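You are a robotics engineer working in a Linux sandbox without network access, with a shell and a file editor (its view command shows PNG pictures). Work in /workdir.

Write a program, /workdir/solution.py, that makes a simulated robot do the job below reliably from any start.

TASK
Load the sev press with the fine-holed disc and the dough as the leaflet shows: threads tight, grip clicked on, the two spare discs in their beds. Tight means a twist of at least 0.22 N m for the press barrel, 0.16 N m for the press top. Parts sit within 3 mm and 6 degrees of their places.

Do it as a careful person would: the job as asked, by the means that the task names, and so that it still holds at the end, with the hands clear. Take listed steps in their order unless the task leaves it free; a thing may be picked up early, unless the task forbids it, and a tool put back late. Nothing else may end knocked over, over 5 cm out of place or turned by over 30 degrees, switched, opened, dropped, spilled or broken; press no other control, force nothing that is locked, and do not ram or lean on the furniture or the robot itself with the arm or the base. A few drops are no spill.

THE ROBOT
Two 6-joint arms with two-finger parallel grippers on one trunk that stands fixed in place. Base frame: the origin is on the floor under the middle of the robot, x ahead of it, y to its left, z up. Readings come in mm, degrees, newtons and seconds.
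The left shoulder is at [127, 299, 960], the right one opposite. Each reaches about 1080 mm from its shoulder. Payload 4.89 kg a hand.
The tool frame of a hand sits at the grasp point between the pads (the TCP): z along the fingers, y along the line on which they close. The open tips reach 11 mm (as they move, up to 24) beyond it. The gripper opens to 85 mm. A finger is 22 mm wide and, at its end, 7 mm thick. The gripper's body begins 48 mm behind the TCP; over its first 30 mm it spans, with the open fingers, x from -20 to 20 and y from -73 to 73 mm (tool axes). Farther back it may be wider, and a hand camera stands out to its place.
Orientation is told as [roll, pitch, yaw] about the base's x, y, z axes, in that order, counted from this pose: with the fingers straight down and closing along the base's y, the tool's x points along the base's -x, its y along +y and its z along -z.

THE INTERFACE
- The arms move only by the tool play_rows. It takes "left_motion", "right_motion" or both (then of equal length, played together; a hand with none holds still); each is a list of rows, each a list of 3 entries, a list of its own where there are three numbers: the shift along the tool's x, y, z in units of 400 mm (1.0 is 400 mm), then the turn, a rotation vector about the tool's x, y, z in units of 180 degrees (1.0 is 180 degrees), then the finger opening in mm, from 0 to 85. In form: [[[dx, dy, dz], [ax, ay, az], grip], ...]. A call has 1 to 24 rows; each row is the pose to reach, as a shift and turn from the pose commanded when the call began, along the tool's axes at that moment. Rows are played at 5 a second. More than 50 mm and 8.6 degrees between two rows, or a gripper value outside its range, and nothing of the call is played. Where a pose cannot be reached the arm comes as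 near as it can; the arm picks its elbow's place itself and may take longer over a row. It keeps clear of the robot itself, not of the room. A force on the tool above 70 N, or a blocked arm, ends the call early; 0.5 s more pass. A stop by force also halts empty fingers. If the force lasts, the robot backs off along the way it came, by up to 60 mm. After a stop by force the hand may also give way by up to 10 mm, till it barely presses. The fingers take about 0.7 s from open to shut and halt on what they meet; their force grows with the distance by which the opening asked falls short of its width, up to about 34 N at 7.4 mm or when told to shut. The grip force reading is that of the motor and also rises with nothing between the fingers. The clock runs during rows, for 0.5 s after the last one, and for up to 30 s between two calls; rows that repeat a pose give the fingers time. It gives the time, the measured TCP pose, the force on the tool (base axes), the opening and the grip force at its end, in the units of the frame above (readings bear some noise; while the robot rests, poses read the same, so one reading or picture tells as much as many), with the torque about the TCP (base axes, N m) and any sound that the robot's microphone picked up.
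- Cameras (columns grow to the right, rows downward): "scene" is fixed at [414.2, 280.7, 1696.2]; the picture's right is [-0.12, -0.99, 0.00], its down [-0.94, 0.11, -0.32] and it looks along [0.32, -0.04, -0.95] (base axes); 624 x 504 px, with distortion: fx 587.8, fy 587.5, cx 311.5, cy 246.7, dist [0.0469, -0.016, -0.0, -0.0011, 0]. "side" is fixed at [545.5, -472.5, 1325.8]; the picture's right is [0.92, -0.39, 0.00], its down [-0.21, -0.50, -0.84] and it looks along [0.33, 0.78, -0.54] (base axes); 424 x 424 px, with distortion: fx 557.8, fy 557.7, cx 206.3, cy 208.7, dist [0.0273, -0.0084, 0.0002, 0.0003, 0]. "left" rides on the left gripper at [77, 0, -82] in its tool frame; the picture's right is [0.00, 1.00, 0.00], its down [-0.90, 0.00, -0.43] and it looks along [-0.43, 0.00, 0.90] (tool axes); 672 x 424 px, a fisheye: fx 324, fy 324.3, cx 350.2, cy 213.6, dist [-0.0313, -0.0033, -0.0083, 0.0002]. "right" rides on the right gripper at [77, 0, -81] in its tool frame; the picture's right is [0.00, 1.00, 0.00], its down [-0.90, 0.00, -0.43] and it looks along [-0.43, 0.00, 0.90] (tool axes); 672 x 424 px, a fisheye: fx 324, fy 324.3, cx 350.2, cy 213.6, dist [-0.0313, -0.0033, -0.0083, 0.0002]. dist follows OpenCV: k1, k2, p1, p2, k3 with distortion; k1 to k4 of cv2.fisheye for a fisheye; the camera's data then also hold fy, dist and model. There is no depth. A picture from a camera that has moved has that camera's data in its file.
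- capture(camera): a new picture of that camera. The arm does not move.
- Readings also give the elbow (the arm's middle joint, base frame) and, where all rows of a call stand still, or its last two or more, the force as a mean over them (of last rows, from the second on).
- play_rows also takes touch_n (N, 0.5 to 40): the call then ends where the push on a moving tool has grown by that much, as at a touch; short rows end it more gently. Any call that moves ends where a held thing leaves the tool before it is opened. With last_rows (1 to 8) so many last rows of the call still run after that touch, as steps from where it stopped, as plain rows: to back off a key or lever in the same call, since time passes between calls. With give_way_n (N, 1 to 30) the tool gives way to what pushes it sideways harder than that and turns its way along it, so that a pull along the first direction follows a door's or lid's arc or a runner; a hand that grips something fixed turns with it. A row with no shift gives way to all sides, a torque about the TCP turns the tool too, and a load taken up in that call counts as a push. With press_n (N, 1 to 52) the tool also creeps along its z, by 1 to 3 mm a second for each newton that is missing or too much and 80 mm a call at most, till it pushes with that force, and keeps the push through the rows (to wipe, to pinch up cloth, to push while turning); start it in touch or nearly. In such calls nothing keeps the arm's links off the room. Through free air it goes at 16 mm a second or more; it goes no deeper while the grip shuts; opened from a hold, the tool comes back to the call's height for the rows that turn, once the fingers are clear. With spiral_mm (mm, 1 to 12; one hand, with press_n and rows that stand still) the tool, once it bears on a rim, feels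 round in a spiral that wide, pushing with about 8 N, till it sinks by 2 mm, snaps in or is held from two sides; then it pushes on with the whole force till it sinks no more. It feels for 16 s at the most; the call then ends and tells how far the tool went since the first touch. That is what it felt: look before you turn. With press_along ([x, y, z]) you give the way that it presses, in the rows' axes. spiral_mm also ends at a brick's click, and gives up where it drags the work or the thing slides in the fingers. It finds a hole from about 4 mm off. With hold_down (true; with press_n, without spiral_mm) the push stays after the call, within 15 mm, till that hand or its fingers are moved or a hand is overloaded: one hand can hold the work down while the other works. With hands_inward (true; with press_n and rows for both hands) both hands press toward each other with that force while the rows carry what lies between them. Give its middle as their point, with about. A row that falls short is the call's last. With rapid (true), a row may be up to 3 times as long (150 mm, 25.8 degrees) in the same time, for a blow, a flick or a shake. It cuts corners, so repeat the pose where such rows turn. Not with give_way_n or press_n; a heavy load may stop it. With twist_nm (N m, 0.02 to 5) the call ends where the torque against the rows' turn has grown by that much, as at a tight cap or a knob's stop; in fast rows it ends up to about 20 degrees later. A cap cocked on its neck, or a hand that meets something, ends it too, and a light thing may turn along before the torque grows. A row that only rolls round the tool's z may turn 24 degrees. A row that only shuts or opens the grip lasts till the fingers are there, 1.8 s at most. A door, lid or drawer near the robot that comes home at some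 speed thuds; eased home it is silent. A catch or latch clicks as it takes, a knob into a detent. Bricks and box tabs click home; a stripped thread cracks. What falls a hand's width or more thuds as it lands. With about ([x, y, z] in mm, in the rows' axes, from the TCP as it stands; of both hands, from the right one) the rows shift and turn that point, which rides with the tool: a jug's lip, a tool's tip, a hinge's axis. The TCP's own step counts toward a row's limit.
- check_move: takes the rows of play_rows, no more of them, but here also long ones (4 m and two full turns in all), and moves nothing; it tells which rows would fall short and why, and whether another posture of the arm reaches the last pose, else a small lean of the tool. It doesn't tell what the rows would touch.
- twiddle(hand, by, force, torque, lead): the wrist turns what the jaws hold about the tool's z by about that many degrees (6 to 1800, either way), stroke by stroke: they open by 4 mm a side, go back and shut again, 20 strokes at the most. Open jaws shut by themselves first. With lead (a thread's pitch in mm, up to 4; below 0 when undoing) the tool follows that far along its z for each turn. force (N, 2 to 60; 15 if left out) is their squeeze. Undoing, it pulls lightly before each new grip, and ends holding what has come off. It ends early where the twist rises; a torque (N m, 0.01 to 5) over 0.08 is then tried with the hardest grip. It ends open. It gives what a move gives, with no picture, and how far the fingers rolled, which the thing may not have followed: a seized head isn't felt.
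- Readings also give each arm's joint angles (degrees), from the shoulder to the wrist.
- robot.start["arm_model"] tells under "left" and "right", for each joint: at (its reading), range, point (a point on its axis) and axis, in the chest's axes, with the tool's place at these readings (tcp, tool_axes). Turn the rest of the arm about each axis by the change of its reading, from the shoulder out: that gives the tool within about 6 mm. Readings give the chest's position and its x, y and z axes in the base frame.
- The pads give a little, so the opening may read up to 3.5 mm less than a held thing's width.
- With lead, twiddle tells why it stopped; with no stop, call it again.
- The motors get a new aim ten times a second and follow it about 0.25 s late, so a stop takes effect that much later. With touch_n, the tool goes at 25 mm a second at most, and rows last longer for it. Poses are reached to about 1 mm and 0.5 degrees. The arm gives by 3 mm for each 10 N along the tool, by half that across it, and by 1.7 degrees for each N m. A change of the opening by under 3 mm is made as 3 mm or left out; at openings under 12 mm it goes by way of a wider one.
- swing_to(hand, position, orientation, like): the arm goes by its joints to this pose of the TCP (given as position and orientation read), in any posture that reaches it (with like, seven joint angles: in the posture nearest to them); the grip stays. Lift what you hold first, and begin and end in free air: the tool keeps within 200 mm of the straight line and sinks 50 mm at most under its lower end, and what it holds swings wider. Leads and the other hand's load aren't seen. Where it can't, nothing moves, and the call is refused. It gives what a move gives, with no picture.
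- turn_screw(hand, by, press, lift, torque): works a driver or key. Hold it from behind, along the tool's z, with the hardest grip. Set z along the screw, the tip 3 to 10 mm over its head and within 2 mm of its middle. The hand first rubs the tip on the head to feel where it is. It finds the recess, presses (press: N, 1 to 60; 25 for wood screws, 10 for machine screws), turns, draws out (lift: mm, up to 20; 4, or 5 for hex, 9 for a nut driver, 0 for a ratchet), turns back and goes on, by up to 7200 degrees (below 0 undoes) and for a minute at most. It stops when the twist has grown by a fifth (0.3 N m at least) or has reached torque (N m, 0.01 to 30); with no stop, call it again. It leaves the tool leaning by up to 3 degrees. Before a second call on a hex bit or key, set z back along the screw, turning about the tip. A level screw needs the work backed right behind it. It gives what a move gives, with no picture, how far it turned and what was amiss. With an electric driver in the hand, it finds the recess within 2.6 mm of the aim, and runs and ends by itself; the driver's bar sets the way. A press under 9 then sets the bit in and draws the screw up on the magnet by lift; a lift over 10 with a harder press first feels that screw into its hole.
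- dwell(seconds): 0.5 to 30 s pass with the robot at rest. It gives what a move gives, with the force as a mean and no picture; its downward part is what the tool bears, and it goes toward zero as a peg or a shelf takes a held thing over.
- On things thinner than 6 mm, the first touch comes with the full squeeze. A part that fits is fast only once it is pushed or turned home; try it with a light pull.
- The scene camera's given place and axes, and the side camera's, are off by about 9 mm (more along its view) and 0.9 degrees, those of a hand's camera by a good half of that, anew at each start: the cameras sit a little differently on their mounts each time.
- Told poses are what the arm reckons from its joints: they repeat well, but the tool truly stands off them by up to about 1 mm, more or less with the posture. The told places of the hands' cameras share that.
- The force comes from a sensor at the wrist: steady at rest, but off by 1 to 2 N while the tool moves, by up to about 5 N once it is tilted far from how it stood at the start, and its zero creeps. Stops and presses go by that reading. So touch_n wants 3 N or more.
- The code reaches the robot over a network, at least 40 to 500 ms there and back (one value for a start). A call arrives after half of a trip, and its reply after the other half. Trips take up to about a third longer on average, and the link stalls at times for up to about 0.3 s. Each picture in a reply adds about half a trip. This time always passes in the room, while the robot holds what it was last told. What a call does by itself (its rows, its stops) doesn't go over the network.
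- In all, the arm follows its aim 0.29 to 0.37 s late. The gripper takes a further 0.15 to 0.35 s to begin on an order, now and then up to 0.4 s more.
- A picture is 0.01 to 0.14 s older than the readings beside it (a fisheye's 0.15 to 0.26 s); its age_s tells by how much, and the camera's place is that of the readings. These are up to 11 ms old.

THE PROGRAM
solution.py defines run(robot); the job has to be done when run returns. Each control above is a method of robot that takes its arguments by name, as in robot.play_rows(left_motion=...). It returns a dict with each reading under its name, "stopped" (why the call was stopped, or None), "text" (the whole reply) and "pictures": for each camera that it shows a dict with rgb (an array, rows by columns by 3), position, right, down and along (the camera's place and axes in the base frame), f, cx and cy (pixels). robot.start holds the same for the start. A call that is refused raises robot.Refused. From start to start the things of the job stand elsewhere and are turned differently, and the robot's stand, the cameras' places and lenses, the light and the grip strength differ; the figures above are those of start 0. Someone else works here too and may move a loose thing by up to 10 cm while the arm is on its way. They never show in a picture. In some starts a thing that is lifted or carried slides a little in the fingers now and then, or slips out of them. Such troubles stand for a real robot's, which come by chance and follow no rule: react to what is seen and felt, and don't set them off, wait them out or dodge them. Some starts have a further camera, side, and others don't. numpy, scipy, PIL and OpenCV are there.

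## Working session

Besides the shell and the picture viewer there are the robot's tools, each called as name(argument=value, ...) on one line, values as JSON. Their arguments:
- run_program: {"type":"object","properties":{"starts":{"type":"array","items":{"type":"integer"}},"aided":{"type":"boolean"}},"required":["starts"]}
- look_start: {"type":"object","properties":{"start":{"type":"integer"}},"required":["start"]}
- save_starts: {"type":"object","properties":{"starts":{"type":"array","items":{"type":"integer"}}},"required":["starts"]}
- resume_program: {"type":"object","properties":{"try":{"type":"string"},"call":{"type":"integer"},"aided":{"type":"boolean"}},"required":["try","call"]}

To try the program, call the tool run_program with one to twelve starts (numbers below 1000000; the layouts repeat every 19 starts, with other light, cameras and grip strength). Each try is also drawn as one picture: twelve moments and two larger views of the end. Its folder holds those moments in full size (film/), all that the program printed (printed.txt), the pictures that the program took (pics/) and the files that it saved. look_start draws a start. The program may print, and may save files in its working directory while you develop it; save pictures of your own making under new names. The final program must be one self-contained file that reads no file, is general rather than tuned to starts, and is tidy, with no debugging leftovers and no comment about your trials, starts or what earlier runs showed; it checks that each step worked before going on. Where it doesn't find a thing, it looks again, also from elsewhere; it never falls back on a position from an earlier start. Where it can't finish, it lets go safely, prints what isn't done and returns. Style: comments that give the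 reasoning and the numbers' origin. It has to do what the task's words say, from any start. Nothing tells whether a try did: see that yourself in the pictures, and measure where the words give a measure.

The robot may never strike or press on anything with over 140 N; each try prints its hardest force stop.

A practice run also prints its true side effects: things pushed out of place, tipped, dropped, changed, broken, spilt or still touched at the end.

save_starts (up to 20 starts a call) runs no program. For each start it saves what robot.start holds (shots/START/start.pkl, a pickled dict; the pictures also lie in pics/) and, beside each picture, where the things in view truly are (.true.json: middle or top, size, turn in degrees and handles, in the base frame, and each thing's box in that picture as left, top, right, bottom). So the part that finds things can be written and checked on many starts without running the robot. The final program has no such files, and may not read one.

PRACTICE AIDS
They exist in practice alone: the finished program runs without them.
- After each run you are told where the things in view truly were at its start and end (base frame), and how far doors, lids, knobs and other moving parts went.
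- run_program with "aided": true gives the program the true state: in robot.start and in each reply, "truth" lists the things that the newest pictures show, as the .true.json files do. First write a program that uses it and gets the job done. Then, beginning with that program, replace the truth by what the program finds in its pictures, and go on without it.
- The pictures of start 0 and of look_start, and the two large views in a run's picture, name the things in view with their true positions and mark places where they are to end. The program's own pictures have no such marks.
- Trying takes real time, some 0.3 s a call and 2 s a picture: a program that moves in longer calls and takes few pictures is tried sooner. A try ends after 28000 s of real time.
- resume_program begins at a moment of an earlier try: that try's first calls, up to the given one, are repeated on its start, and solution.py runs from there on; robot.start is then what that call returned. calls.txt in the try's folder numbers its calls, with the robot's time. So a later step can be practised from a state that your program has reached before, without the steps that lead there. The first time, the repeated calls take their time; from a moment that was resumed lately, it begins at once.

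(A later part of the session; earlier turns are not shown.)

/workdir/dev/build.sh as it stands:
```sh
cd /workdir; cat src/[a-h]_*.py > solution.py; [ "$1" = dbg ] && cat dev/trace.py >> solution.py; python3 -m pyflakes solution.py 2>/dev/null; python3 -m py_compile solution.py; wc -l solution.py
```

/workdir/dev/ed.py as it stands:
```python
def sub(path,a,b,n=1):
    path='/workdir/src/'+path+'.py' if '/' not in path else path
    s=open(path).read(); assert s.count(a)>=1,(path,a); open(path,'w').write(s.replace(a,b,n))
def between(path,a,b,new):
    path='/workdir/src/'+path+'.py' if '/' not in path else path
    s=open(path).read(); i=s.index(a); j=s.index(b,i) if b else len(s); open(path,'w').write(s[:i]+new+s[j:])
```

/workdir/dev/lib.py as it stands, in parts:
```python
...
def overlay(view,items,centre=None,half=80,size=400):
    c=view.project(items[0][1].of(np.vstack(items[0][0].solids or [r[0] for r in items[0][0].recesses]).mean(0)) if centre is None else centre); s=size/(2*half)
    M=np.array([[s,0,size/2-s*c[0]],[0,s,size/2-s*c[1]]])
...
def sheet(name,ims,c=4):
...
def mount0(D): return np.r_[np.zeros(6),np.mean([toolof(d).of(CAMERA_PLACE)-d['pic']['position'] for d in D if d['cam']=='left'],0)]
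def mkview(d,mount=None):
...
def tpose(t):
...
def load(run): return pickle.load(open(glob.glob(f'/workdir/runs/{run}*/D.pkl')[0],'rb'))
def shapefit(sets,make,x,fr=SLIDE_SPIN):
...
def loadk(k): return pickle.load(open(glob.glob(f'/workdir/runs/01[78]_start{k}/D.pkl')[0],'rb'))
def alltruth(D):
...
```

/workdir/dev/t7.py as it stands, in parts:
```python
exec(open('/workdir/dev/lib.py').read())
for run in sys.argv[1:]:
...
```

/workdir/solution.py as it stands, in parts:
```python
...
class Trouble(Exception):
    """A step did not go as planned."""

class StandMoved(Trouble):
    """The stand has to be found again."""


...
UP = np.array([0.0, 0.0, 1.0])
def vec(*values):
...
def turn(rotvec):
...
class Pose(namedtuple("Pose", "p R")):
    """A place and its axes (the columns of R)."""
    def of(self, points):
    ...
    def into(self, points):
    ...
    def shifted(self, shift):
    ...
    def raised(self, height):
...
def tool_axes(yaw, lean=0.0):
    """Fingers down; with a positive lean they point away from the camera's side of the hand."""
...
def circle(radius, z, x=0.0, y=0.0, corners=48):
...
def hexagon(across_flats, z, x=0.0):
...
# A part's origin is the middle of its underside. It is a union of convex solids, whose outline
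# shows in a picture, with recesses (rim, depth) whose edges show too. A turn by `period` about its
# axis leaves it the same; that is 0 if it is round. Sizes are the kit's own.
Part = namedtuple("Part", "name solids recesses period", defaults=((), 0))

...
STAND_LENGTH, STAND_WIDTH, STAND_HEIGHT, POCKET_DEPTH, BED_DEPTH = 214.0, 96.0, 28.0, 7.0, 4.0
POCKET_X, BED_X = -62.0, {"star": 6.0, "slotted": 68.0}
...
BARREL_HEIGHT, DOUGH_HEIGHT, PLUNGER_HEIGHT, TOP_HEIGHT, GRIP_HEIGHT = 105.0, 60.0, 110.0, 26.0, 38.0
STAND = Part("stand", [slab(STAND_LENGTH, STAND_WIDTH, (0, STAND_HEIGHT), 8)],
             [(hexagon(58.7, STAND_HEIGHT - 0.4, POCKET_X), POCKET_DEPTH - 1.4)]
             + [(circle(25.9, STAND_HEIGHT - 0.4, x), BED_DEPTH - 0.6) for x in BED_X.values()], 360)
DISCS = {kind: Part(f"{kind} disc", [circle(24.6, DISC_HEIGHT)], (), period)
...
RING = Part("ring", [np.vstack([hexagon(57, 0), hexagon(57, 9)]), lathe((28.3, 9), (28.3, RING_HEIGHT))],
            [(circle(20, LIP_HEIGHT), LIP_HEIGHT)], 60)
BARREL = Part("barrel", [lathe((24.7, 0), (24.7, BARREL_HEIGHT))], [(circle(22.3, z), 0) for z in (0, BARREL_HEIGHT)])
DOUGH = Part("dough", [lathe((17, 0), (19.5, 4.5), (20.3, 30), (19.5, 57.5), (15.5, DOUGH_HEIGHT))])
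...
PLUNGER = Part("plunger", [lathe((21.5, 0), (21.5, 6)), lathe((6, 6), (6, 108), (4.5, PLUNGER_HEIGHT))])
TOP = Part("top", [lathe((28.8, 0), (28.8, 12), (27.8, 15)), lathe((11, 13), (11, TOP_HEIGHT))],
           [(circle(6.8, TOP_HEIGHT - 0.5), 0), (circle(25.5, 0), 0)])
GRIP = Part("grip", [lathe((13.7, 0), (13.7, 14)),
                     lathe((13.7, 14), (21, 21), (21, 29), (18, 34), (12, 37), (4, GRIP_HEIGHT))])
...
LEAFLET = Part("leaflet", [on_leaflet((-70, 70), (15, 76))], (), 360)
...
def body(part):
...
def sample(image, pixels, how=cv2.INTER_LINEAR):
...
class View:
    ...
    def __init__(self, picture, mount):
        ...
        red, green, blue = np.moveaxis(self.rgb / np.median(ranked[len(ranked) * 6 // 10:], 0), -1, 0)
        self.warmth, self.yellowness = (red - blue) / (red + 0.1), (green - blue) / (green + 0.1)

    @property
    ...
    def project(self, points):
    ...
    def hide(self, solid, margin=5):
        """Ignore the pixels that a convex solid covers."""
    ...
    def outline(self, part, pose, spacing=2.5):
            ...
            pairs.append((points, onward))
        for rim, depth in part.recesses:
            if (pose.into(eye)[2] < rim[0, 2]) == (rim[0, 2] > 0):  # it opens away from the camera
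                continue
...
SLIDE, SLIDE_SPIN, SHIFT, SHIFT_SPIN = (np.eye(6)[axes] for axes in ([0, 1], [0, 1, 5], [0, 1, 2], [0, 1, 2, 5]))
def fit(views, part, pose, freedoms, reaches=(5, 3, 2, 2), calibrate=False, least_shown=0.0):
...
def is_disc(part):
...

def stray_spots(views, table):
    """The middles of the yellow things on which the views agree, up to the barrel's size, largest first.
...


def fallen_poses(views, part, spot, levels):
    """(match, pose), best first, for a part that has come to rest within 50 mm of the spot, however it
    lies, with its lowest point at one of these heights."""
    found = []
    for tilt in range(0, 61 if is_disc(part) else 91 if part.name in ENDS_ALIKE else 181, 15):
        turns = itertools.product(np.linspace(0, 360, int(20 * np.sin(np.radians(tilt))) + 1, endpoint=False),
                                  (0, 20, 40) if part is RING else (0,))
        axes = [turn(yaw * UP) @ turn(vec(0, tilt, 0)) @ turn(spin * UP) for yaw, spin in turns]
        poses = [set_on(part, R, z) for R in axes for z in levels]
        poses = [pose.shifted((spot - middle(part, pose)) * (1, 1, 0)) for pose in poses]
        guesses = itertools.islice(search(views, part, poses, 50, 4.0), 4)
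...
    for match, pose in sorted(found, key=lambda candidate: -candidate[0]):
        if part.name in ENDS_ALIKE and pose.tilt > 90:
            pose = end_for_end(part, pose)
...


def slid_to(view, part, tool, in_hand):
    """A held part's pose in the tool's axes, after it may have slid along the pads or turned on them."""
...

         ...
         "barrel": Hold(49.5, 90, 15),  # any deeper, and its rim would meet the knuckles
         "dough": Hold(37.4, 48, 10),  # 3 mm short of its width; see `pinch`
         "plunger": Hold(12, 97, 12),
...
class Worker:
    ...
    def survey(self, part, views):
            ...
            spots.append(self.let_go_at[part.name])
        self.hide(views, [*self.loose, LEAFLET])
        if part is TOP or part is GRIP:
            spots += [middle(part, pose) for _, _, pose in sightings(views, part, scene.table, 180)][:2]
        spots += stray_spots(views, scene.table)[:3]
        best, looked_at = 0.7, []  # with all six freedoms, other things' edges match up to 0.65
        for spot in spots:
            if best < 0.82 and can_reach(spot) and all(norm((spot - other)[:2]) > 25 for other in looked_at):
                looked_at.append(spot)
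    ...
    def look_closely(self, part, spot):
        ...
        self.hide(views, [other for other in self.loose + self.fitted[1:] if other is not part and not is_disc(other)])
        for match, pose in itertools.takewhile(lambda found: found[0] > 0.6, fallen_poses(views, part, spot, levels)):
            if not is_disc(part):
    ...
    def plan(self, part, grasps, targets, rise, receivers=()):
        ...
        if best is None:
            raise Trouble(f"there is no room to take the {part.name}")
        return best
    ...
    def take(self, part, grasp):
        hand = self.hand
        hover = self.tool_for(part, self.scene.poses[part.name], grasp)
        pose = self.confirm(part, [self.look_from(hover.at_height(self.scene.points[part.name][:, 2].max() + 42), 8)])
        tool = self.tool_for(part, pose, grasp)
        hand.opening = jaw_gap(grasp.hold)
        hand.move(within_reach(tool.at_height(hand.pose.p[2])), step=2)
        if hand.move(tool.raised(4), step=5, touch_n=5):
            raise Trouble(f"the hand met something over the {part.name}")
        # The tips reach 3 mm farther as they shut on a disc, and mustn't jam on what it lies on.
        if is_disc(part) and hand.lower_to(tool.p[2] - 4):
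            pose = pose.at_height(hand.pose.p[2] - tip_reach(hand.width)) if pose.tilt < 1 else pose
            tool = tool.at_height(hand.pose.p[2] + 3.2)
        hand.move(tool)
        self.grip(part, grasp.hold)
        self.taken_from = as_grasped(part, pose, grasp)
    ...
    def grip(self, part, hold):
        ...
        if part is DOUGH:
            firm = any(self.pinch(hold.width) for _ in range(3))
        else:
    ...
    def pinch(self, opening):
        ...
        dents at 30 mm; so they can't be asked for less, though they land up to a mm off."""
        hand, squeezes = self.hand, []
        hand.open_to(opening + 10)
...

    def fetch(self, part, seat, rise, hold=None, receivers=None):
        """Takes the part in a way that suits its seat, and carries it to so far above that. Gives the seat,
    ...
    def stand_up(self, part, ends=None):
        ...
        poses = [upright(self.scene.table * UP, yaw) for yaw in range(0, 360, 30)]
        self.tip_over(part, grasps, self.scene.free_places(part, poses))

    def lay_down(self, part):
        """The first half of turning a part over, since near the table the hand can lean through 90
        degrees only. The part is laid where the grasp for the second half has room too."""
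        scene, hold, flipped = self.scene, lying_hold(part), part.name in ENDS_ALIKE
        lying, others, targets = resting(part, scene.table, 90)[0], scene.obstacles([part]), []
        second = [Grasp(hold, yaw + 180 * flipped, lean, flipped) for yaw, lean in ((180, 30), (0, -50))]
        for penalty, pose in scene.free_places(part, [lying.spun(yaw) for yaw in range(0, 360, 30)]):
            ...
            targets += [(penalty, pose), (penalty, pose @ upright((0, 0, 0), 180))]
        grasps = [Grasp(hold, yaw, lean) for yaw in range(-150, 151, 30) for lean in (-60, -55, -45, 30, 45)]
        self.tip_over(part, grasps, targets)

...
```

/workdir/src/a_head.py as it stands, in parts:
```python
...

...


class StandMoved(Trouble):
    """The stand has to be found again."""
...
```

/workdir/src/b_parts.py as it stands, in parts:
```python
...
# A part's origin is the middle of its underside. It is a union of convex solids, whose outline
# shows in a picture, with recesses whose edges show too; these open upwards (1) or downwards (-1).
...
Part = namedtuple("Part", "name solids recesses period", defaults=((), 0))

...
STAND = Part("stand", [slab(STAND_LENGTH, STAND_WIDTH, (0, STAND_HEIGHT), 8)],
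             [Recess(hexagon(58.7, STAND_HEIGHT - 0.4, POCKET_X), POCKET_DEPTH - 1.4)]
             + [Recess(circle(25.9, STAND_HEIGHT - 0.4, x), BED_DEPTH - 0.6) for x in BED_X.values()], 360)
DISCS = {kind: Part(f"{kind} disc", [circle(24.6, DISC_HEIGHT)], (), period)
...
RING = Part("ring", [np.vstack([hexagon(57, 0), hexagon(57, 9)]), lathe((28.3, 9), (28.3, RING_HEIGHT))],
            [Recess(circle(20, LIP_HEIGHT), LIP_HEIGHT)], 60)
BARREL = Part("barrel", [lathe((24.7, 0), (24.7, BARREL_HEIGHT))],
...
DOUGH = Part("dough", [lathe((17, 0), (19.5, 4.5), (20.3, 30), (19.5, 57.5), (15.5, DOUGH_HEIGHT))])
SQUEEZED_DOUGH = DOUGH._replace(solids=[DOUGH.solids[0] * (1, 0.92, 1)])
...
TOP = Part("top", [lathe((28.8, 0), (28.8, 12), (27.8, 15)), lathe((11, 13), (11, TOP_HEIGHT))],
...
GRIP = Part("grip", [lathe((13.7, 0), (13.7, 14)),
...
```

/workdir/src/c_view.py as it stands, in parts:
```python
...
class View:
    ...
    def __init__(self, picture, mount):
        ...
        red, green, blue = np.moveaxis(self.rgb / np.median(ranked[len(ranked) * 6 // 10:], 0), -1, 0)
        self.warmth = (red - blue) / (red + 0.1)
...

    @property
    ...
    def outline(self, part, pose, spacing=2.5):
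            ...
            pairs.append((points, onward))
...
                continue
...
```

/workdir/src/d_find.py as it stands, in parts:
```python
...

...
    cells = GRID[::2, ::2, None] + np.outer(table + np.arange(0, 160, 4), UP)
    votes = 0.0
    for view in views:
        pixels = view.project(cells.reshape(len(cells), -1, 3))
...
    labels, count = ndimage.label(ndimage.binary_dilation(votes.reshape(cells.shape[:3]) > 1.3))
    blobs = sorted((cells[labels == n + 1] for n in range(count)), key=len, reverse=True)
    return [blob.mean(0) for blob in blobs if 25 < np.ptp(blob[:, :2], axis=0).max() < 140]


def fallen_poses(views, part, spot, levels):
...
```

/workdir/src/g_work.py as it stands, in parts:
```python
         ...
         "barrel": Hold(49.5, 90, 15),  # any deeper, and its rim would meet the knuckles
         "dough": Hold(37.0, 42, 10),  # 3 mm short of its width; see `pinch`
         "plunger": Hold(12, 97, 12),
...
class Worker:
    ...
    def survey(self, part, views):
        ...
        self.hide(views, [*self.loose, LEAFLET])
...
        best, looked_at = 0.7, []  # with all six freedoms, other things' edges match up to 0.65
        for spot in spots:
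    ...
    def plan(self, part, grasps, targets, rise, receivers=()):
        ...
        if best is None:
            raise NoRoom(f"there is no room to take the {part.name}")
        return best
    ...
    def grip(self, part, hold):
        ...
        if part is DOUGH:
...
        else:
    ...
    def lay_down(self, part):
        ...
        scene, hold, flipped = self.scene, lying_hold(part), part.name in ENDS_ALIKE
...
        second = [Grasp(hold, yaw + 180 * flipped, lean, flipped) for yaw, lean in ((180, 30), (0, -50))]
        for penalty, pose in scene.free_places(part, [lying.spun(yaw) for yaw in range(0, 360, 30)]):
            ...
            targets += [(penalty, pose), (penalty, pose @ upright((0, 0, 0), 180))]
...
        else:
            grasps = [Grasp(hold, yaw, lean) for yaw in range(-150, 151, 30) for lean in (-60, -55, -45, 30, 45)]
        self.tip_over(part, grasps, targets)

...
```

View /tmp/a.png

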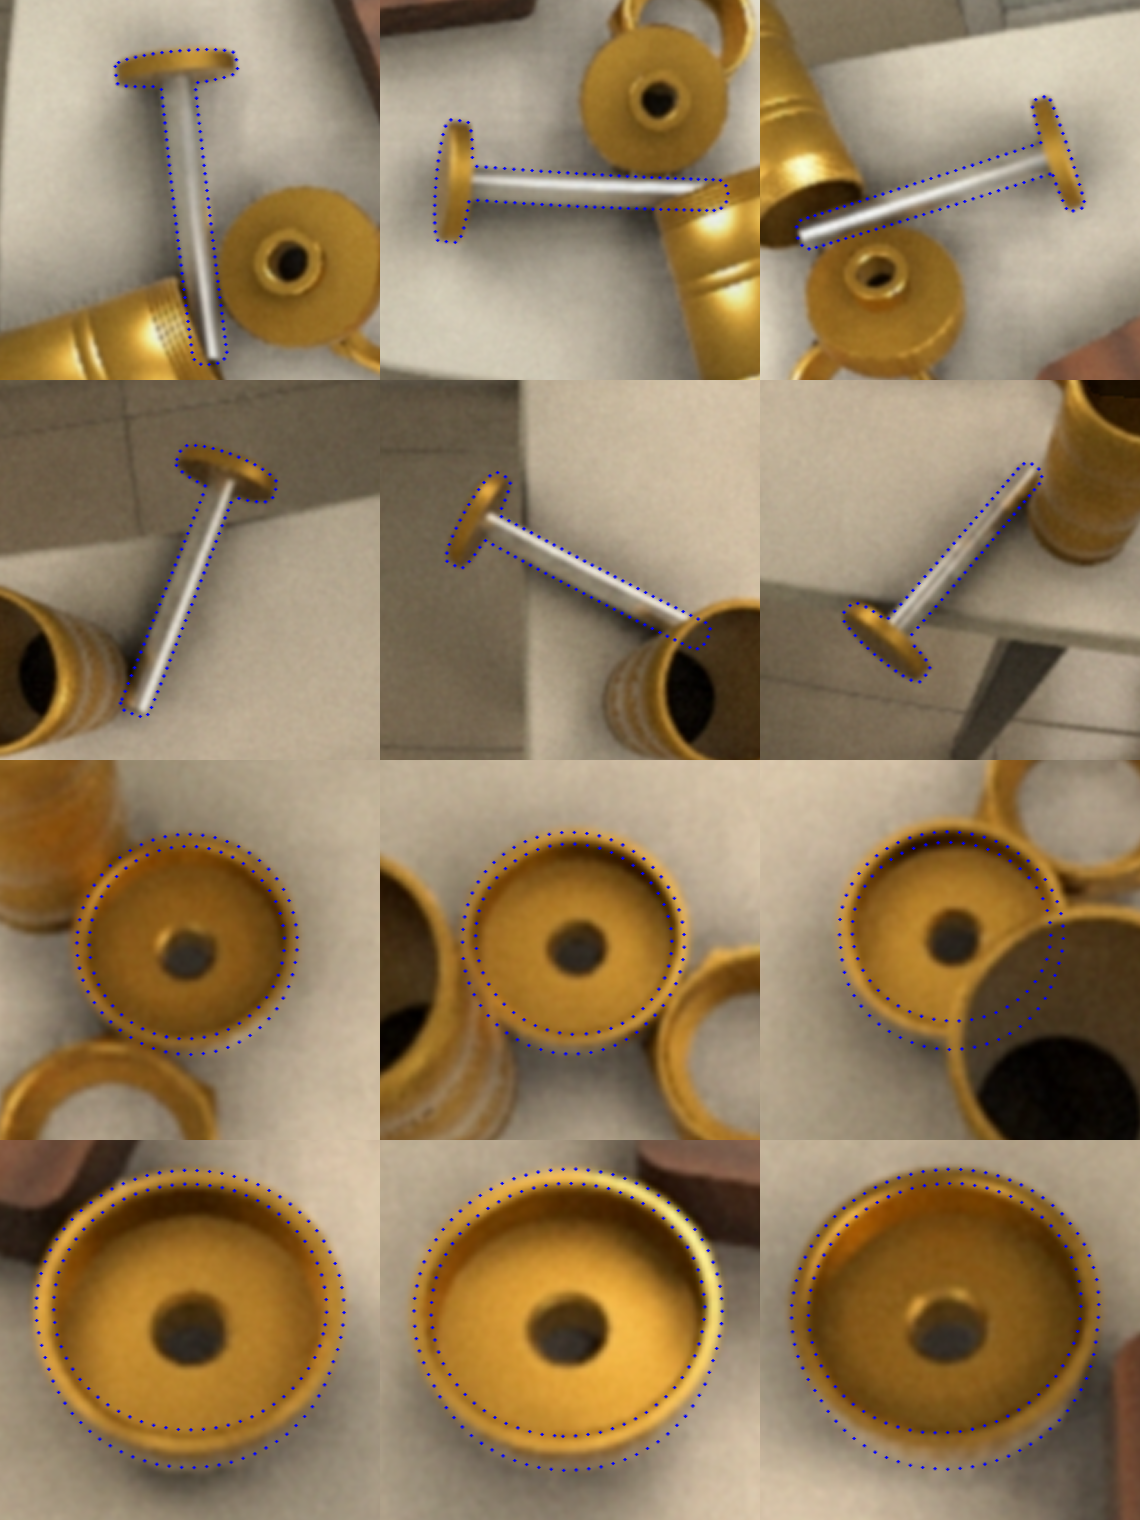

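```bash
cd /workdir && cat > /tmp/p5.py <<'EOF'
import sys; sys.path.insert(0,'/workdir/dev')
from ed import *
sub('a_head','class StandMoved','''class NoRoom(Trouble):
    """No grasp is free and within reach."""


class StandMoved''')
sub('b_parts','''with recesses (rim, depth) whose edges show too. A turn by `period` about its
# axis leaves it the same; that is 0 if it is round. Sizes are the kit's own.
''','''with recesses whose edges show too; these open upwards (1) or downwards (-1).
# A turn by `period` about its axis leaves it the same; that is 0 if it is round. Sizes are the kit's own.
Recess = namedtuple("Recess", "rim depth opens", defaults=(0.0, 1))
''')
sub('b_parts','[(hexagon(58.7','[Recess(hexagon(58.7')
sub('b_parts','[(circle(25.9','[Recess(circle(25.9')
sub('b_parts','[(circle(20, LIP','[Recess(circle(20, LIP')
sub('b_parts',' [(circle(22.3, z), 0) for z in (0, BARREL_HEIGHT)])','\n              [Recess(circle(22.3, 0), opens=-1), Recess(circle(22.3, BARREL_HEIGHT))])')
sub('b_parts','[(circle(6.8, TOP_HEIGHT - 0.5), 0), (circle(25.5, 0), 0)])','[Recess(circle(6.8, 12), opens=-1), Recess(circle(6.8, TOP_HEIGHT - 0.5))])')
sub('c_view','''        for rim, depth in part.recesses:
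            if (pose.into(eye)[2] < rim[0, 2]) == (rim[0, 2] > 0):  # it opens away from the camera''','''        for rim, depth, opens in part.recesses:
            if (pose.into(eye)[2] - rim[0, 2]) * opens < 0:  # away from the camera''')
between('d_find','def stray_spots','def fallen_poses','''def stray_spots(views, part, table):
    """The middles of the things of the part's colour on which the views agree, largest first. The woods'
    yellowness stays under 0.3; brass has 0.4 to 0.6, the dough a little less. Only the grip is so red."""
    cells = GRID[::2, ::2, None] + np.outer(table + np.arange(0, 160, 4), UP)
    votes = 0.0
    for view in views:
        pixels = view.project(cells.reshape(len(cells), -1, 3))
        colour = sample(view.redness - 0.1 if part is GRIP else view.yellowness, pixels)
        votes = votes + sample(view.usable, pixels) * np.interp(colour, (0.25, 0.4), (-2, 1))
    labels, count = ndimage.label(ndimage.binary_dilation(votes.reshape(cells.shape[:3]) > 1.3))
    blobs = sorted((cells[labels == n + 1] for n in range(count)), key=len, reverse=True)
    return [blob.mean(0) for blob in blobs if 25 < np.ptp(blob[:, :2], axis=0).max() < 140]


''')
between('d_find','def fallen_poses','    for match, pose in sorted(found','''def fallen_poses(views, part, spot, levels):
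    """(match, pose), best first, for a part that has come to rest near the spot, however it lies, with
    its lowest point at one of these heights. A long part topples farther and needs finer angles."""
    size, found = np.ptp(body(part), axis=0).max(), []
    step, radius, pitch = (10, 77, 5.5) if size > 100 else (15, 50, 4.0)
    for tilt in range(0, 61 if is_disc(part) else 91 if part.name in ENDS_ALIKE else 181, step):
        yaws = np.linspace(0, 360, int(330 / step * np.sin(np.radians(tilt))) + 1, endpoint=False)
        axes = [turn(yaw * UP) @ turn(vec(0, tilt, 0)) @ turn(spin * UP)
                for yaw in yaws for spin in ((0, 20, 40) if part is RING else (0,))]
        poses = [set_on(part, R, z) for R in axes for z in levels]
        poses = [pose.shifted((spot - middle(part, pose)) * (1, 1, 0)) for pose in poses]
        guesses = itertools.islice(search(views, part, poses, radius, pitch), 4)
        found += [fit(views, part, guess, np.eye(6), (8, 5, 3, 2, 2), least_shown=0.5)[::-1] for guess in guesses]
''')
sub('c_view','''        self.warmth, self.yellowness = (red - blue) / (red + 0.1), (green - blue) / (green + 0.1)
''','''        self.warmth = (red - blue) / (red + 0.1)
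        self.redness, self.yellowness = (red - green) / (red + 0.1), (green - blue) / (green + 0.1)
''')
between('g_work','        if part is TOP or part is GRIP:\n            spots','        best, looked_at','''        spots += [spot for spot in stray_spots(views, part, scene.table) if can_reach(spot)][:3]
''')
sub('g_work','''            raise Trouble(f"there is no room to take''','''            raise NoRoom(f"there is no room to take''')
sub('g_work','''        self.tip_over(part, grasps, self.scene.free_places(part, poses))
''','''        try:
            self.tip_over(part, grasps, self.scene.free_places(part, poses))
        except NoRoom:  # an upright hand needs less; it moves the part for the next try
            self.lay_down(part)
            self.scene.poses.pop(part.name)
            raise
''')
sub('g_work','''        grasps = [Grasp(hold, yaw, lean) for yaw in range(-150, 151, 30) for lean in (-60, -55, -45, 30, 45)]
''','''        if is_lying(scene.poses[part.name]):
            grasps = [Grasp(hold, yaw, lean) for yaw in (0, 180) for lean in (-30, -15, 0, 15, 30)]
        else:
            grasps = [Grasp(hold, yaw, lean) for yaw in range(-150, 151, 30) for lean in (-60, -55, -45, 30, 45)]
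''')
sub('g_work','''        lying, others, targets = resting(part, scene.table, 90)[0], scene.obstacles([part]), []
''','''        lying = resting(part, scene.table, 86 if part is TOP else 90)[0]  # the top's boss would tip it back
        others, targets = scene.obstacles([part]), []
''')
sub('g_work','firm = any(self.pinch(hold.width) for _ in range(3))','firm = self.pinch(hold.width)')
between('g_work','        hand, squeezes = self.hand, []','    def fetch','''        hand = self.hand
        for _ in range(6):
            hand.open_to(opening + 10)
            hand.opening, squeezes = opening, []
            for _ in range(7):  # the jaws are at rest after two of these; each reading errs by 0.35 N
                hand.play([hand.aim])
                squeezes.append(hand.squeeze)
            squeeze = np.mean(np.minimum(squeezes[2:], 2.5))
            # The roll gives 2.1 mm a newton. It isn't quite round: under 40 mm, another side is better.
            if squeeze > 1.35 or hand.width + 2.1 * squeeze < 39.8:
                break
        return squeeze > 1.35

''')
sub('g_work','Hold(37.4, 48, 10)','Hold(37.0, 42, 10)')
sub('/workdir/dev/lib.py','[r[0] for r','[r[0] for r')
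EOF
python3 /tmp/p5.py
cat > dev/z2.py <<'EOF'

def _run(robot):
    job=Job(robot); JOB[0]=job; h=job.hand
    job.right.move(Pose(vec(480, -330, 1080), tool_axes(0)), step=40)
    steps=job.steps(); job.attempt(steps[0]); ok=0
    for i in range(6):
        STEP[0]='dough'; log('===== dough',i)
        if job.goes_well('dough',lambda:job.fetch(DOUGH,job.in_stand(POCKET_X,POCKET_DEPTH).raised(85),45)):
            log('HELD',h.pose.into(robot.D[-1]['truth']['potato dough roll']['centre']),job.in_hand.of((0,0,30))); job.let_go(); ok+=1
            if ok==3: break
EOF
cat > dev/dg.py <<'EOF'
import sys,re,glob
import numpy as np
for f in sorted(glob.glob(f'/workdir/runs/{sys.argv[1]}*/log.txt')):
    print('#',f.split('/')[-2]); s=''; cur=[]; ev=False
    def flush():
        global cur,s,ev
        if cur: s+=' %.1f/%.1f%s'%(cur[-1][0],np.mean([c[1] for c in cur[2:]]),'E' if ev else '')
        cur=[];ev=False
    for l in open(f):
        if '> plan dough' in l: s=re.search(r'G\(.*?\)',l).group(0)
        if 'open_to<pinch' in l: flush()
        elif re.match(r'\[\d+\] pinch',l):
            m=re.search(r' w ([\d.]+) ([\d.]+)',l); cur.append((float(m[1]),float(m[2]))); ev|='STOP' in l or cur[-1][1]>4 or cur[-1][0]>41
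        if '> pinch' in l: flush(); print(' ',s,l.split('->')[1].split()[0])
        if l.startswith('HELD') or 'PRINT dough' in l and 'get hold' not in l: print('    ',l.strip()[:110])
EOF
cat > /tmp/v3.py <<'EOF'
exec(open('/workdir/dev/lib.py').read())
import time
def views(run,n,k=3): return [mkview(d) for d in [d for d in load(run) if d['n']<=n][-k:]]
for run,n,part,spot in (('059_start21',665,PLUNGER,(787,430,0)),('059_start24',377,PLUNGER,(799,536,0)),('059_start24',193,TOP,(756,416,0)),('059_start24',334,TOP,(806,358,0)),('059_start21',442,TOP,(731,484,0))):
    t=time.time(); r=list(itertools.islice(fallen_poses(views(run,n),part,vec(*spot),738.7+vec(0,10,20,28)),4))
    print(part.name,[(round(float(m),2),middle(part,p).round().tolist(),round(float(p.tilt))) for m,p in r],round(time.time()-t))
for run,n in (('059_start21',256),('059_start24',117)): print(stray_spots(views(run,n,4),GRIP,738.7))
EOF
python3 /tmp/v3.py; sh dev/build.sh dbg; cat dev/z2.py >> solution.py
```

```text
plunger [(0.69, [727.0, 450.0, 753.0], 99), (0.65, [717.0, 450.0, 753.0], 99), (0.61, [727.0, 445.0, 753.0], 99), (0.53, [737.0, 448.0, 763.0], 99)] 13
plunger [(0.58, [764.0, 485.0, 753.0], 99), (0.57, [763.0, 488.0, 756.0], 113), (0.52, [780.0, 488.0, 753.0], 99), (0.52, [764.0, 485.0, 753.0], 99)] 13
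top [(0.62, [753.0, 421.0, 752.0], 180), (0.6, [728.0, 374.0, 742.0], 144), (0.59, [725.0, 372.0, 752.0], 0), (0.59, [756.0, 424.0, 762.0], 0)] 5
top [(0.71, [807.0, 359.0, 766.0], 3), (0.69, [807.0, 359.0, 752.0], 180), (0.62, [807.0, 358.0, 752.0], 156), (0.61, [809.0, 358.0, 767.0], 21)] 6
top [(0.93, [732.0, 484.0, 752.0], 0), (0.72, [732.0, 484.0, 752.0], 0), (0.55, [729.0, 484.0, 748.0], 157), (0.54, [730.0, 483.0, 746.0], 157)] 6
[]
[]
1780 solution.py
```

```bash
cd /workdir && cat > /tmp/v4.py <<'EOF'
exec(open('/workdir/dev/lib.py').read())
def views(run,n,k=3): return [mkview(d) for d in [d for d in load(run) if d['n']<=n][-k:]]
for k in (19,21,22,24,27,30,33,36):
    D=loadk(k); T=alltruth(D); vs=[mkview(d,mount0(D)) for d in D if d['cam']=='left'][:4]; out=[]
    for nm,dz in (('wooden palm grip',8),('press top',0),('sev press stand',14)):
        c=vec(*T[nm]['centre'])+dz*UP
        if 'stand' in nm: c=tpose(T[nm]).of((37,36,28))
        vals=[]
        for v in vs:
            u=v.project(c+circle(8,0,corners=8)); 
            if sample(v.usable,u[None]).min()>.9: vals.append(np.median(sample(v.redness,u[None])))
        out.append(np.round(vals,2))
    print(k,*out)
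def lying(part,c,head,tilt):
    R=turn(head*UP)@turn(vec(0,tilt,0)); p=Pose(np.zeros(3),R); return p.shifted(vec(*c)-middle(part,p))
sets=[(views('059_start24',334),lying(TOP,(806.7,358.4,751.7),0,180)),(views('059_start24',325),lying(TOP,(806.7,358.4,751.7),0,180))]
mk=lambda r,rh,zh,ro,z0: TOP._replace(solids=[lathe((ro,z0),(28.8,12),(27.8,15)),TOP.solids[1]],recesses=[Recess(circle(r,0),opens=-1),Recess(circle(rh,zh),opens=-1)])
x=shapefit(sets,mk,(25.5,6.8,12,28.8,0)); P=mk(*x); ims=[]
for vs,g in sets:
    p,m=fit(vs,P,g,SLIDE); print(m, fit(vs,TOP,upright((807,359,753)),np.eye(6))[1]); ims+=[overlay(v,[(P,p)],half=62,size=330) for v in vs]
sheet('/tmp/a.png',ims,3)
EOF
python3 /tmp/v4.py
```

```text
19 [0.38 0.43 0.42 0.4 ] [0.18 0.25 0.26 0.18] [0.3  0.34 0.32 0.3 ]
21 [0.34 0.37 0.38 0.35] [0.18 0.24 0.24 0.18] [0.12 0.26 0.21]
22 [0.39 0.38 0.38 0.38] [0.2  0.23 0.23 0.19] [0.28 0.26 0.28 0.25]
24 [0.32 0.37 0.38 0.36] [0.16 0.27 0.26 0.19] [0.21 0.25 0.24]
27 [0.18 0.26] [0.15 0.22 0.21 0.17] [-0.01  0.14  0.23  0.13]
30 [0.33 0.33 0.34 0.36] [0.17 0.24 0.23 0.17] [0.2  0.22 0.18]
33 [0.33 0.28 0.32 0.31] [0.2  0.21 0.2  0.17] [0.15 0.22 0.24 0.21]
36 [0.37 0.4 ] [0.22 0.23 0.22 0.18] [0.2  0.22 0.24]
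[26.5  8.  10.5 29.  -1. ] 1.249 0.748
0.8416347381864623 0.7858719646799117
0.8 0.7295285359801489
```

run_program(starts=[19,21,23,25,26,30], aided=true)

```text
start 19: the simulator could not run this start; take another

start 21: the simulator could not run this start; take another

start 23: the simulator could not run this start; take another

start 25: the simulator could not run this start; take another

start 26: the simulator could not run this start; take another

start 30: the simulator could not run this start; take another
```

```bash
cd /workdir; df -h /workdir /tmp | cat; free -m; ps -u $(id -u) -o pid,etime,pcpu,rss,args | cut -c1-140 | head; ls runs | tail -4; du -sh runs; python3 -c "
import importlib.util,os
os.chdir('/tmp'); s=importlib.util.spec_from_file_location('s','/workdir/solution.py'); m=importlib.util.module_from_spec(s); s.loader.exec_module(m); print('loads', m.run)"
```

```text
Filesystem      Size  Used Avail Use% Mounted on
/dev/vda        252G  4.0G   78G   5% /
/dev/vda        252G  4.0G   78G   5% /
               total        used        free      shared  buff/cache   available
Mem:            3984         257        3812          13          77        3726
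Swap:              0           0           0
  PID     ELAPSED %CPU   RSS COMMAND
  449    13:54:19  0.0  5772 bash /dev/fd/3
 9483       00:00  0.0  3968 bash /dev/fd/3
 9484       00:00  0.0  3480 bash /dev/fd/3
 9490       00:00  0.0  3944 ps -u 1000 -o pid,etime,pcpu,rss,args
 9491       00:00  0.0  3436 cut -c1-140
 9492       00:00  0.0  3176 head
057_start22
058_start22
059_start21
059_start24
2.5G	runs
loads <function run at 0x7fbc167e53a0>
```

```bash
cd /workdir && cat > /tmp/p6.py <<'EOF'
import sys; sys.path.insert(0,'/workdir/dev')
from ed import *
sub('b_parts','[Recess(circle(6.8, 12), opens=-1), Recess(circle(6.8, TOP_HEIGHT - 0.5))])','''[Recess(circle(26.2, -0.5), opens=-1), Recess(circle(7.7, 11), opens=-1),
            Recess(circle(6.8, TOP_HEIGHT - 0.5))])''')
sub('d_find','view.redness - 0.1 if','view.redness + 0.13 if')
sub('d_find','''the dough a little less. Only the grip is so red."""''','''the dough a little less. The grip has a redness
    of 0.3 to 0.4, the light wood 0.2."""''')
between('d_find','    for match, pose in sorted(found','def slid_to','''    found = sorted(found, key=lambda candidate: -candidate[0])[:10]
    found = [settled(views, part, *candidate, levels) for candidate in found]
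    return sorted(found, key=lambda candidate: -candidate[0])


def settled(views, part, match, pose, levels):
    """Of a freely fitted pose and the nearest one that stands or lies plainly at one of the levels, the
    better one with its match. Three more freedoms raise any match by about 0.1, which is taken off."""
    if part.name in ENDS_ALIKE and pose.tilt > 90:
        pose = end_for_end(part, pose)
    if is_lying(pose):
        pose = Pose(pose.p, turn(pose.heading * UP) @ turn(vec(0, pose.tilt, 0)))
    tilt = min((0, 180, LYING_TILT.get(part.name, 90)), key=lambda tilt: abs(tilt - pose.tilt))
    axes = turn((pose.heading if tilt % 180 else pose.yaw) * UP) @ turn(vec(0, tilt, 0))
    plain = min((set_on(part, axes, z) for z in levels), key=lambda plain: abs(plain.p[2] - pose.p[2]))
    plain = locate(views, part, plain.shifted(pose.p * (1, 1, 0)))[0]
    plain, plain_match = fit(views, part, plain, SLIDE_SPIN, (2, 2), least_shown=0.5)
    return (plain_match, plain) if plain_match > match - 0.1 else (match - 0.1, pose)


''')
sub('g_work','''        self.hide(views, [*self.loose, LEAFLET])
''','''        self.hide(views, [*self.loose, LEAFLET] + [STAND] * (part is GRIP))  # the stand is reddish too
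''')
sub('g_work',"best, looked_at = 0.7, []  # with all six freedoms, other things' edges match up to 0.65","best, looked_at = LEAST_MATCH, []")
sub('g_work','if best < 0.82 and','if best < 0.76 and')
sub('g_work','for match, pose in itertools.takewhile(lambda found: found[0] > 0.6, fallen_poses(views, part, spot, levels)):','for match, pose in fallen_poses(views, part, spot, levels):')
EOF
python3 /tmp/p6.py; python3 /tmp/v3.py; sh dev/build.sh dbg; cat dev/z2.py >> solution.py
```

```text
plunger [(0.72, [727.0, 444.0, 753.0], 99), (0.72, [727.0, 444.0, 753.0], 99), (0.72, [727.0, 445.0, 753.0], 99), (0.56, [726.0, 450.0, 763.0], 99)] 11
plunger [(0.57, [772.0, 493.0, 753.0], 99), (0.55, [772.0, 493.0, 753.0], 99), (0.54, [772.0, 493.0, 753.0], 99), (0.53, [772.0, 490.0, 781.0], 99)] 10
top [(0.7, [756.0, 421.0, 752.0], 180), (0.7, [755.0, 421.0, 752.0], 180), (0.69, [756.0, 421.0, 752.0], 180), (0.54, [727.0, 372.0, 742.0], 178)] 6
top [(0.72, [806.0, 359.0, 752.0], 180), (0.72, [806.0, 359.0, 752.0], 180), (0.72, [806.0, 359.0, 752.0], 180), (0.71, [806.0, 359.0, 752.0], 180)] 6
top [(0.91, [732.0, 484.0, 752.0], 0), (0.91, [732.0, 484.0, 752.0], 0), (0.91, [732.0, 484.0, 752.0], 0), (0.54, [684.0, 464.0, 768.0], 90)] 6
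[array([999.81, 149.4 , 786.32]), array([818.37,  11.49, 762.76]), array([1019.49,  107.9 ,  794.15]), array([707.38, 365.02, 767.1 ]), array([833.25, 251.39, 867.23]), array([1007.62,  391.04,  785.92]), array([931.39,  81.36, 870.17]), array([890.85, 216.97, 768.34]), array([793.95, 327.12, 829.32]), array([819.93, 181.89, 762.56]), array([901.43, -16.1 , 892.89])]
[array([1036.82,  144.93,  788.1 ]), array([843.28, 105.75, 764.05]), array([895.87, 250.45, 767.66]), array([1060.58,   98.26,  791.8 ]), array([730.38, 472.34, 832.86]), array([854.28, 246.33, 874.38]), array([735.36, 381.19, 760.95]), array([706.15, 377.29, 865.23]), array([952.45,  74.59, 877.35]), array([831.03, 282.41, 836.25]), array([1053.19,  386.14,  785.71]), array([868.91, 282.56, 834.58]), array([726.55, 460.5 , 779.07]), array([735.86, 492.69, 772.96]), array([818.7 , 403.1 , 750.93]), array([813.65, 212.64, 862.27]), array([1088.12,   44.03,  758.05]), array([1076.7 ,  344.49,  812.23]), array([746.69, 291.16, 883.46]), array([1035.45,   77.93,  762.24]), array([824.33, 229.72, 827.96]), array([1025.16,  113.07,  773.17]), array([973.47,  95.07, 892.57]), array([733.41, 350.05, 743.78])]
1787 solution.py
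```

run_program(starts=[28,29], aided=true)

```text
start 28: the program ran to its end; ended at 253 s after 159 calls; force stops 0; side effects: none; picture: runs/061_start28/film.png
truly, at the start (base frame, mm): sev press stand middle [808.0, 229.0, 754.0], turned -94.0 degrees; six-sided ring middle [680.0, 382.0, 749.0], turned -121.0 degrees; fine-holed disc middle [686.0, 145.0, 761.0], turned -101.0 degrees; potato dough roll middle [773.0, 42.0, 770.0], turned -80.0 degrees; plunger middle [896.0, 430.0, 795.0], turned 162.0 degrees; star disc middle [672.0, 69.0, 761.0], turned -101.0 degrees; slotted disc middle [701.0, 222.0, 761.0], turned -101.0 degrees; press barrel middle [702.0, 482.0, 765.0], turned 166.0 degrees; press top middle [815.0, 424.0, 753.0], turned -80.0 degrees; wooden palm grip middle [907.0, 251.0, 759.0], turned -104.0 degrees; disc board middle [686.0, 145.0, 750.0], turned -101.0 degrees; steel saucer middle [857.0, 50.0, 745.0], turned 180.0 degrees; folded blue t-shirt middle [825.0, -178.0, 771.0], turned -89.0 degrees; folded blue t-shirt middle [823.0, -175.0, 750.0], turned -91.0 degrees
truly, at the end (base frame, mm): sev press stand middle [808.0, 229.0, 754.0], turned -94.0 degrees; six-sided ring middle [680.0, 382.0, 749.0], turned -121.0 degrees; fine-holed disc middle [686.0, 145.0, 761.0], turned -101.0 degrees; potato dough roll middle [774.0, 40.0, 770.0], turned -75.0 degrees; plunger middle [896.0, 430.0, 795.0], turned 162.0 degrees; star disc middle [672.0, 69.0, 761.0], turned -101.0 degrees; slotted disc middle [701.0, 222.0, 761.0], turned -101.0 degrees; press barrel middle [702.0, 482.0, 765.0], turned 166.0 degrees; press top middle [815.0, 424.0, 753.0], turned -80.0 degrees; wooden palm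 grip middle [907.0, 251.0, 759.0], turned -104.0 degrees; steel saucer middle [857.0, 50.0, 745.0], turned 180.0 degrees; disc board middle [686.0, 145.0, 750.0], turned -101.0 degrees; folded blue t-shirt middle [823.0, -175.0, 750.0], turned -91.0 degrees; folded blue t-shirt middle [825.0, -178.0, 771.0], turned -89.0 degrees; sev press leaflet middle [1068.0, 239.0, 873.0], turned -90.0 degrees; orange t-shirt middle [1064.0, -161.0, 773.0], its own corners (two of the hem, then the upper outer ends) [[985.0, -168.0, 741.0], [1057.0, -156.0, 741.0], [1115.0, -260.0, 741.0], [1010.0, -85.0, 741.0]], the middle of its top edge [1149.0, -184.0, 745.0], 20% lying open

start 29: the program ran to its end; ended at 241 s after 123 calls; force stops 0; side effects: none; picture: runs/061_start29/film.png
truly, at the start (base frame, mm): sev press stand middle [824.0, 243.0, 754.0], turned 90.0 degrees; six-sided ring middle [672.0, 350.0, 749.0], turned 179.0 degrees; fine-holed disc middle [720.0, 199.0, 761.0], turned -86.0 degrees; potato dough roll middle [633.0, 247.0, 770.0], turned 113.0 degrees; plunger middle [861.0, 408.0, 795.0], turned -59.0 degrees; star disc middle [725.0, 121.0, 761.0], turned -86.0 degrees; slotted disc middle [714.0, 277.0, 761.0], turned -86.0 degrees; press barrel middle [756.0, 449.0, 765.0], turned -26.0 degrees; press top middle [648.0, 437.0, 753.0], turned 88.0 degrees; wooden palm grip middle [683.0, 18.0, 759.0], turned -40.0 degrees; folded blue t-shirt middle [825.0, -178.0, 771.0], turned -89.0 degrees; folded blue t-shirt middle [823.0, -175.0, 750.0], turned -91.0 degrees; disc board middle [720.0, 199.0, 750.0], turned -86.0 degrees; steel saucer middle [857.0, 50.0, 745.0], turned 180.0 degrees
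truly, at the end (base frame, mm): sev press stand middle [824.0, 243.0, 754.0], turned 90.0 degrees; six-sided ring middle [672.0, 350.0, 749.0], turned 179.0 degrees; fine-holed disc middle [720.0, 199.0, 761.0], turned -86.0 degrees; potato dough roll middle [634.0, 247.0, 770.0], turned 112.0 degrees; plunger middle [861.0, 408.0, 795.0], turned -59.0 degrees; star disc middle [725.0, 121.0, 761.0], turned -86.0 degrees; slotted disc middle [714.0, 277.0, 761.0], turned -86.0 degrees; press barrel middle [756.0, 449.0, 765.0], turned -26.0 degrees; press top middle [648.0, 437.0, 753.0], turned 88.0 degrees; wooden palm grip middle [683.0, 18.0, 759.0], turned -40.0 degrees; disc board middle [720.0, 199.0, 750.0], turned -86.0 degrees; steel saucer middle [857.0, 50.0, 745.0], turned 180.0 degrees; sev press leaflet middle [1036.0, 223.0, 873.0], turned -89.0 degrees
```

```bash
cd /workdir; python3 dev/dg.py 061; grep -h "feel_top.* w 0" runs/061*/log.txt | cut -c1-130 | sed -n '1p;4p'
```

```text
# 061_start28
   37.5/1.4 True
     HELD [-0.3 -0.3 24.7] [-0.  -0.  25.5]
   37.5/1.4 37.3/1.3E 37.5/1.0 False
   37.5/1.4 37.3/1.3E 37.5/1.0 37.5/0.4E False
   37.5/1.4 37.3/1.3E 37.5/1.0 37.5/0.4E 37.3/1.3E 37.5/1.1 38.3/0.0E False
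   37.5/1.4 37.3/1.3E 37.5/1.0 37.5/0.4E 37.3/1.3E 37.5/1.1 38.3/0.0E 37.3/0.5E False
   37.5/1.4 37.3/1.3E 37.5/1.0 37.5/0.4E 37.3/1.3E 37.5/1.1 38.3/0.0E 37.3/0.5E 37.5/0.6 False
# 061_start29
   37.4/1.1E False
   37.4/1.1E 37.7/1.7 True
     HELD [-0.5  0.2 24.4] [-0.2  0.  25.3]
   37.4/1.1E 37.7/1.7 37.4/1.7 True
     HELD [ 0.1 -0.1 25. ] [ 0.4  0.1 25.4]
   37.4/1.1E 37.7/1.7 37.4/1.7 37.7/1.6 True
     HELD [-0.3  0.2 25.4] [-0.4 -0.  25.3]
[33] open_to<feel_top [837.5 188.3 825.3] [ 0.   0.  -0.1] F [-0.4  0.3  0. ] T 0.0 w 0.0 24.7  
[33] open_to<feel_top [792.4 280.1 825.3] [-0.2  0.   0.2] F [ 0.  -0.3 -0.2] T 0.0 w 0.0 23.7  
```

```bash
cd /workdir && cat > dev/dg.py <<'EOF'
import sys,re,glob,pickle
import numpy as np
for f in sorted(sum((glob.glob(f'/workdir/runs/{a}*/log.txt') for a in sys.argv[1:]),[])):
    print('#',f.split('/')[-2]); s=''; cur=[]; ev=False; D=pickle.load(open(f.replace('log.txt','D.pkl'),'rb'))
    def flush():
        global cur,s,ev
        if cur: s+=' %.1f/%.1f%s'%(cur[-1][0],np.mean([c[1] for c in cur[2:]]),'E' if ev else '')
        cur=[];ev=False
    for l in open(f):
        l=re.sub(' +',' ',l)
        if 'open_to<pinch' in l: flush()
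        elif re.match(r'\[\d+\] pinch',l):
            n=int(l[1:l.index(']')]); yaw=float(re.findall(r'\[([^\]]*)\]',l)[2].split()[2])
            m=re.search(r' w ([\d.]+) ([\d.]+)',l); cur.append((float(m[1]),float(m[2]))); ev|='STOP' in l or cur[-1][1]>4 or cur[-1][0]>41
        if '> pinch' in l:
            flush(); T=[(d['n'],d['truth']['potato dough roll']) for d in D if 'potato dough roll' in d['truth']]
            a=[t for k,t in T if k<n][-1:]; b=[t for k,t in T if k>n][:1]
            print('  yaw %4.0f'%yaw,*(['dough',a[0]['yaw'],'>',b and b[0]['yaw'],'rel %3.0f (%3.0f)'%((yaw+90-a[0]['yaw'])%180,(yaw+90-a[0]['yaw']+18)%36-18)] if a else []),s,l.split('->')[1].split()[0]); s=''
        if l.startswith('HELD') or 'PRINT dough' in l and 'get hold' not in l: print('    ',l.strip()[:110])
EOF
python3 dev/dg.py 059_start21 061
```

```text
# 059_start21
  yaw  -20 dough -94.0 > -92.0 rel 164 (-16)  37.4/1.1 False
  yaw  -20 dough -94.0 > -92.0 rel 164 (-16)  37.4/0.8 False
  yaw  -20 dough -94.0 > -92.0 rel 164 (-16)  38.2/0.9E False
  yaw   70 dough -92.0 > -92.0 rel  72 (  0)  38.2/1.2E False
  yaw   70 dough -92.0 > -92.0 rel  72 (  0)  37.4/1.1E False
  yaw   70 dough -92.0 > -92.0 rel  72 (  0)  38.5/1.3 False
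  yaw  -20 dough -92.0 > -92.0 rel 162 (-18)  37.4/0.7 False
  yaw  -20 dough -92.0 > -92.0 rel 162 (-18)  37.4/0.6 False
  yaw  -20 dough -92.0 > -92.0 rel 162 (-18)  38.5/0.8 False
# 061_start28
  yaw    0 dough -80.0 > -74.0 rel 170 (-10)  37.5/1.4 True
     HELD [-0.3 -0.3 24.7] [-0. -0. 25.5]
  yaw   -0 dough -79.0 > -78.0 rel 169 (-11)  37.3/1.3E 37.5/1.0 False
  yaw  -90 dough -78.0 > -79.0 rel  78 (  6)  37.5/0.4E False
  yaw    0 dough -79.0 > -75.0 rel 169 (-11)  37.3/1.3E 37.5/1.1 38.3/0.0E False
  yaw  -90 dough -75.0 > -76.0 rel  75 (  3)  37.3/0.5E False
  yaw    0 dough -76.0 > [] rel 166 (-14)  37.5/0.6 False
# 061_start29
  yaw    0 dough 113.0 > 111.0 rel 157 ( 13)  37.4/1.1E False
  yaw  -90 dough 111.0 > -169.0 rel  69 ( -3)  37.7/1.7 True
     HELD [-0.5 0.2 24.4] [-0.2 0. 25.3]
  yaw  -90 dough 111.0 > -168.0 rel  69 ( -3)  37.4/1.7 True
     HELD [ 0.1 -0.1 25. ] [ 0.4 0.1 25.4]
  yaw  -90 dough 111.0 > -168.0 rel  69 ( -3)  37.7/1.6 True
     HELD [-0.3 0.2 25.4] [-0.4 -0. 25.3]
```

```bash
cd /workdir
grep -n "pinch" runs/061_start28/log.txt | head -1 | cut -c1-80; cat > dev/x8.py <<'EOF'


def run(robot):
    h=Hand(robot,'left'); home=h.pose; rng=np.random.default_rng()
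    F=open('out.txt','w')
    def go(w,n=1):
        h.opening=w; r=robot.play_rows(left_motion=h.rows([h.aim]*n)); h.read(r,h.aim); dt=r['time']-go.t; go.t=r['time']; go.r=r
        return '%.1f>(%.1fs)%.1f%s '%(w,dt,h.width,'STOP' if h.stopped else '')
    go.t=0
    h.lift(60)
    for seq in ([50,40,39.5,39,38.5,38,37.5,37,36.5,36],[50,40,38.6,38.6,37.2,37.2],[50,40,38.3,38.3,38.3,38.3],[50,40,37.6,37.6,37.6],[50,40,41,41,41.4,41.8,41.8],[50,40,42.4,42.4],[50,36,37.4,37.4,37.4],[30,37.4,30,37.4,30,37.4,47,37.4,47,37.4,47,37.4,70,37.4,70,37.4,41,37.4,41,37.4]):
        print(''.join(go(w,2) for w in seq),file=F,flush=True)
    go(50);go(40);go(38.3); print(go.r['text'],file=F)
EOF
cat src/[a-h]_*.py dev/x8.py > solution.py
```

```text
66:[43] open_to<pinch [772.5  41.1 794.4] [0.1 0.1 0.3] F [-0.4  0.   0.6] T 0.0
```

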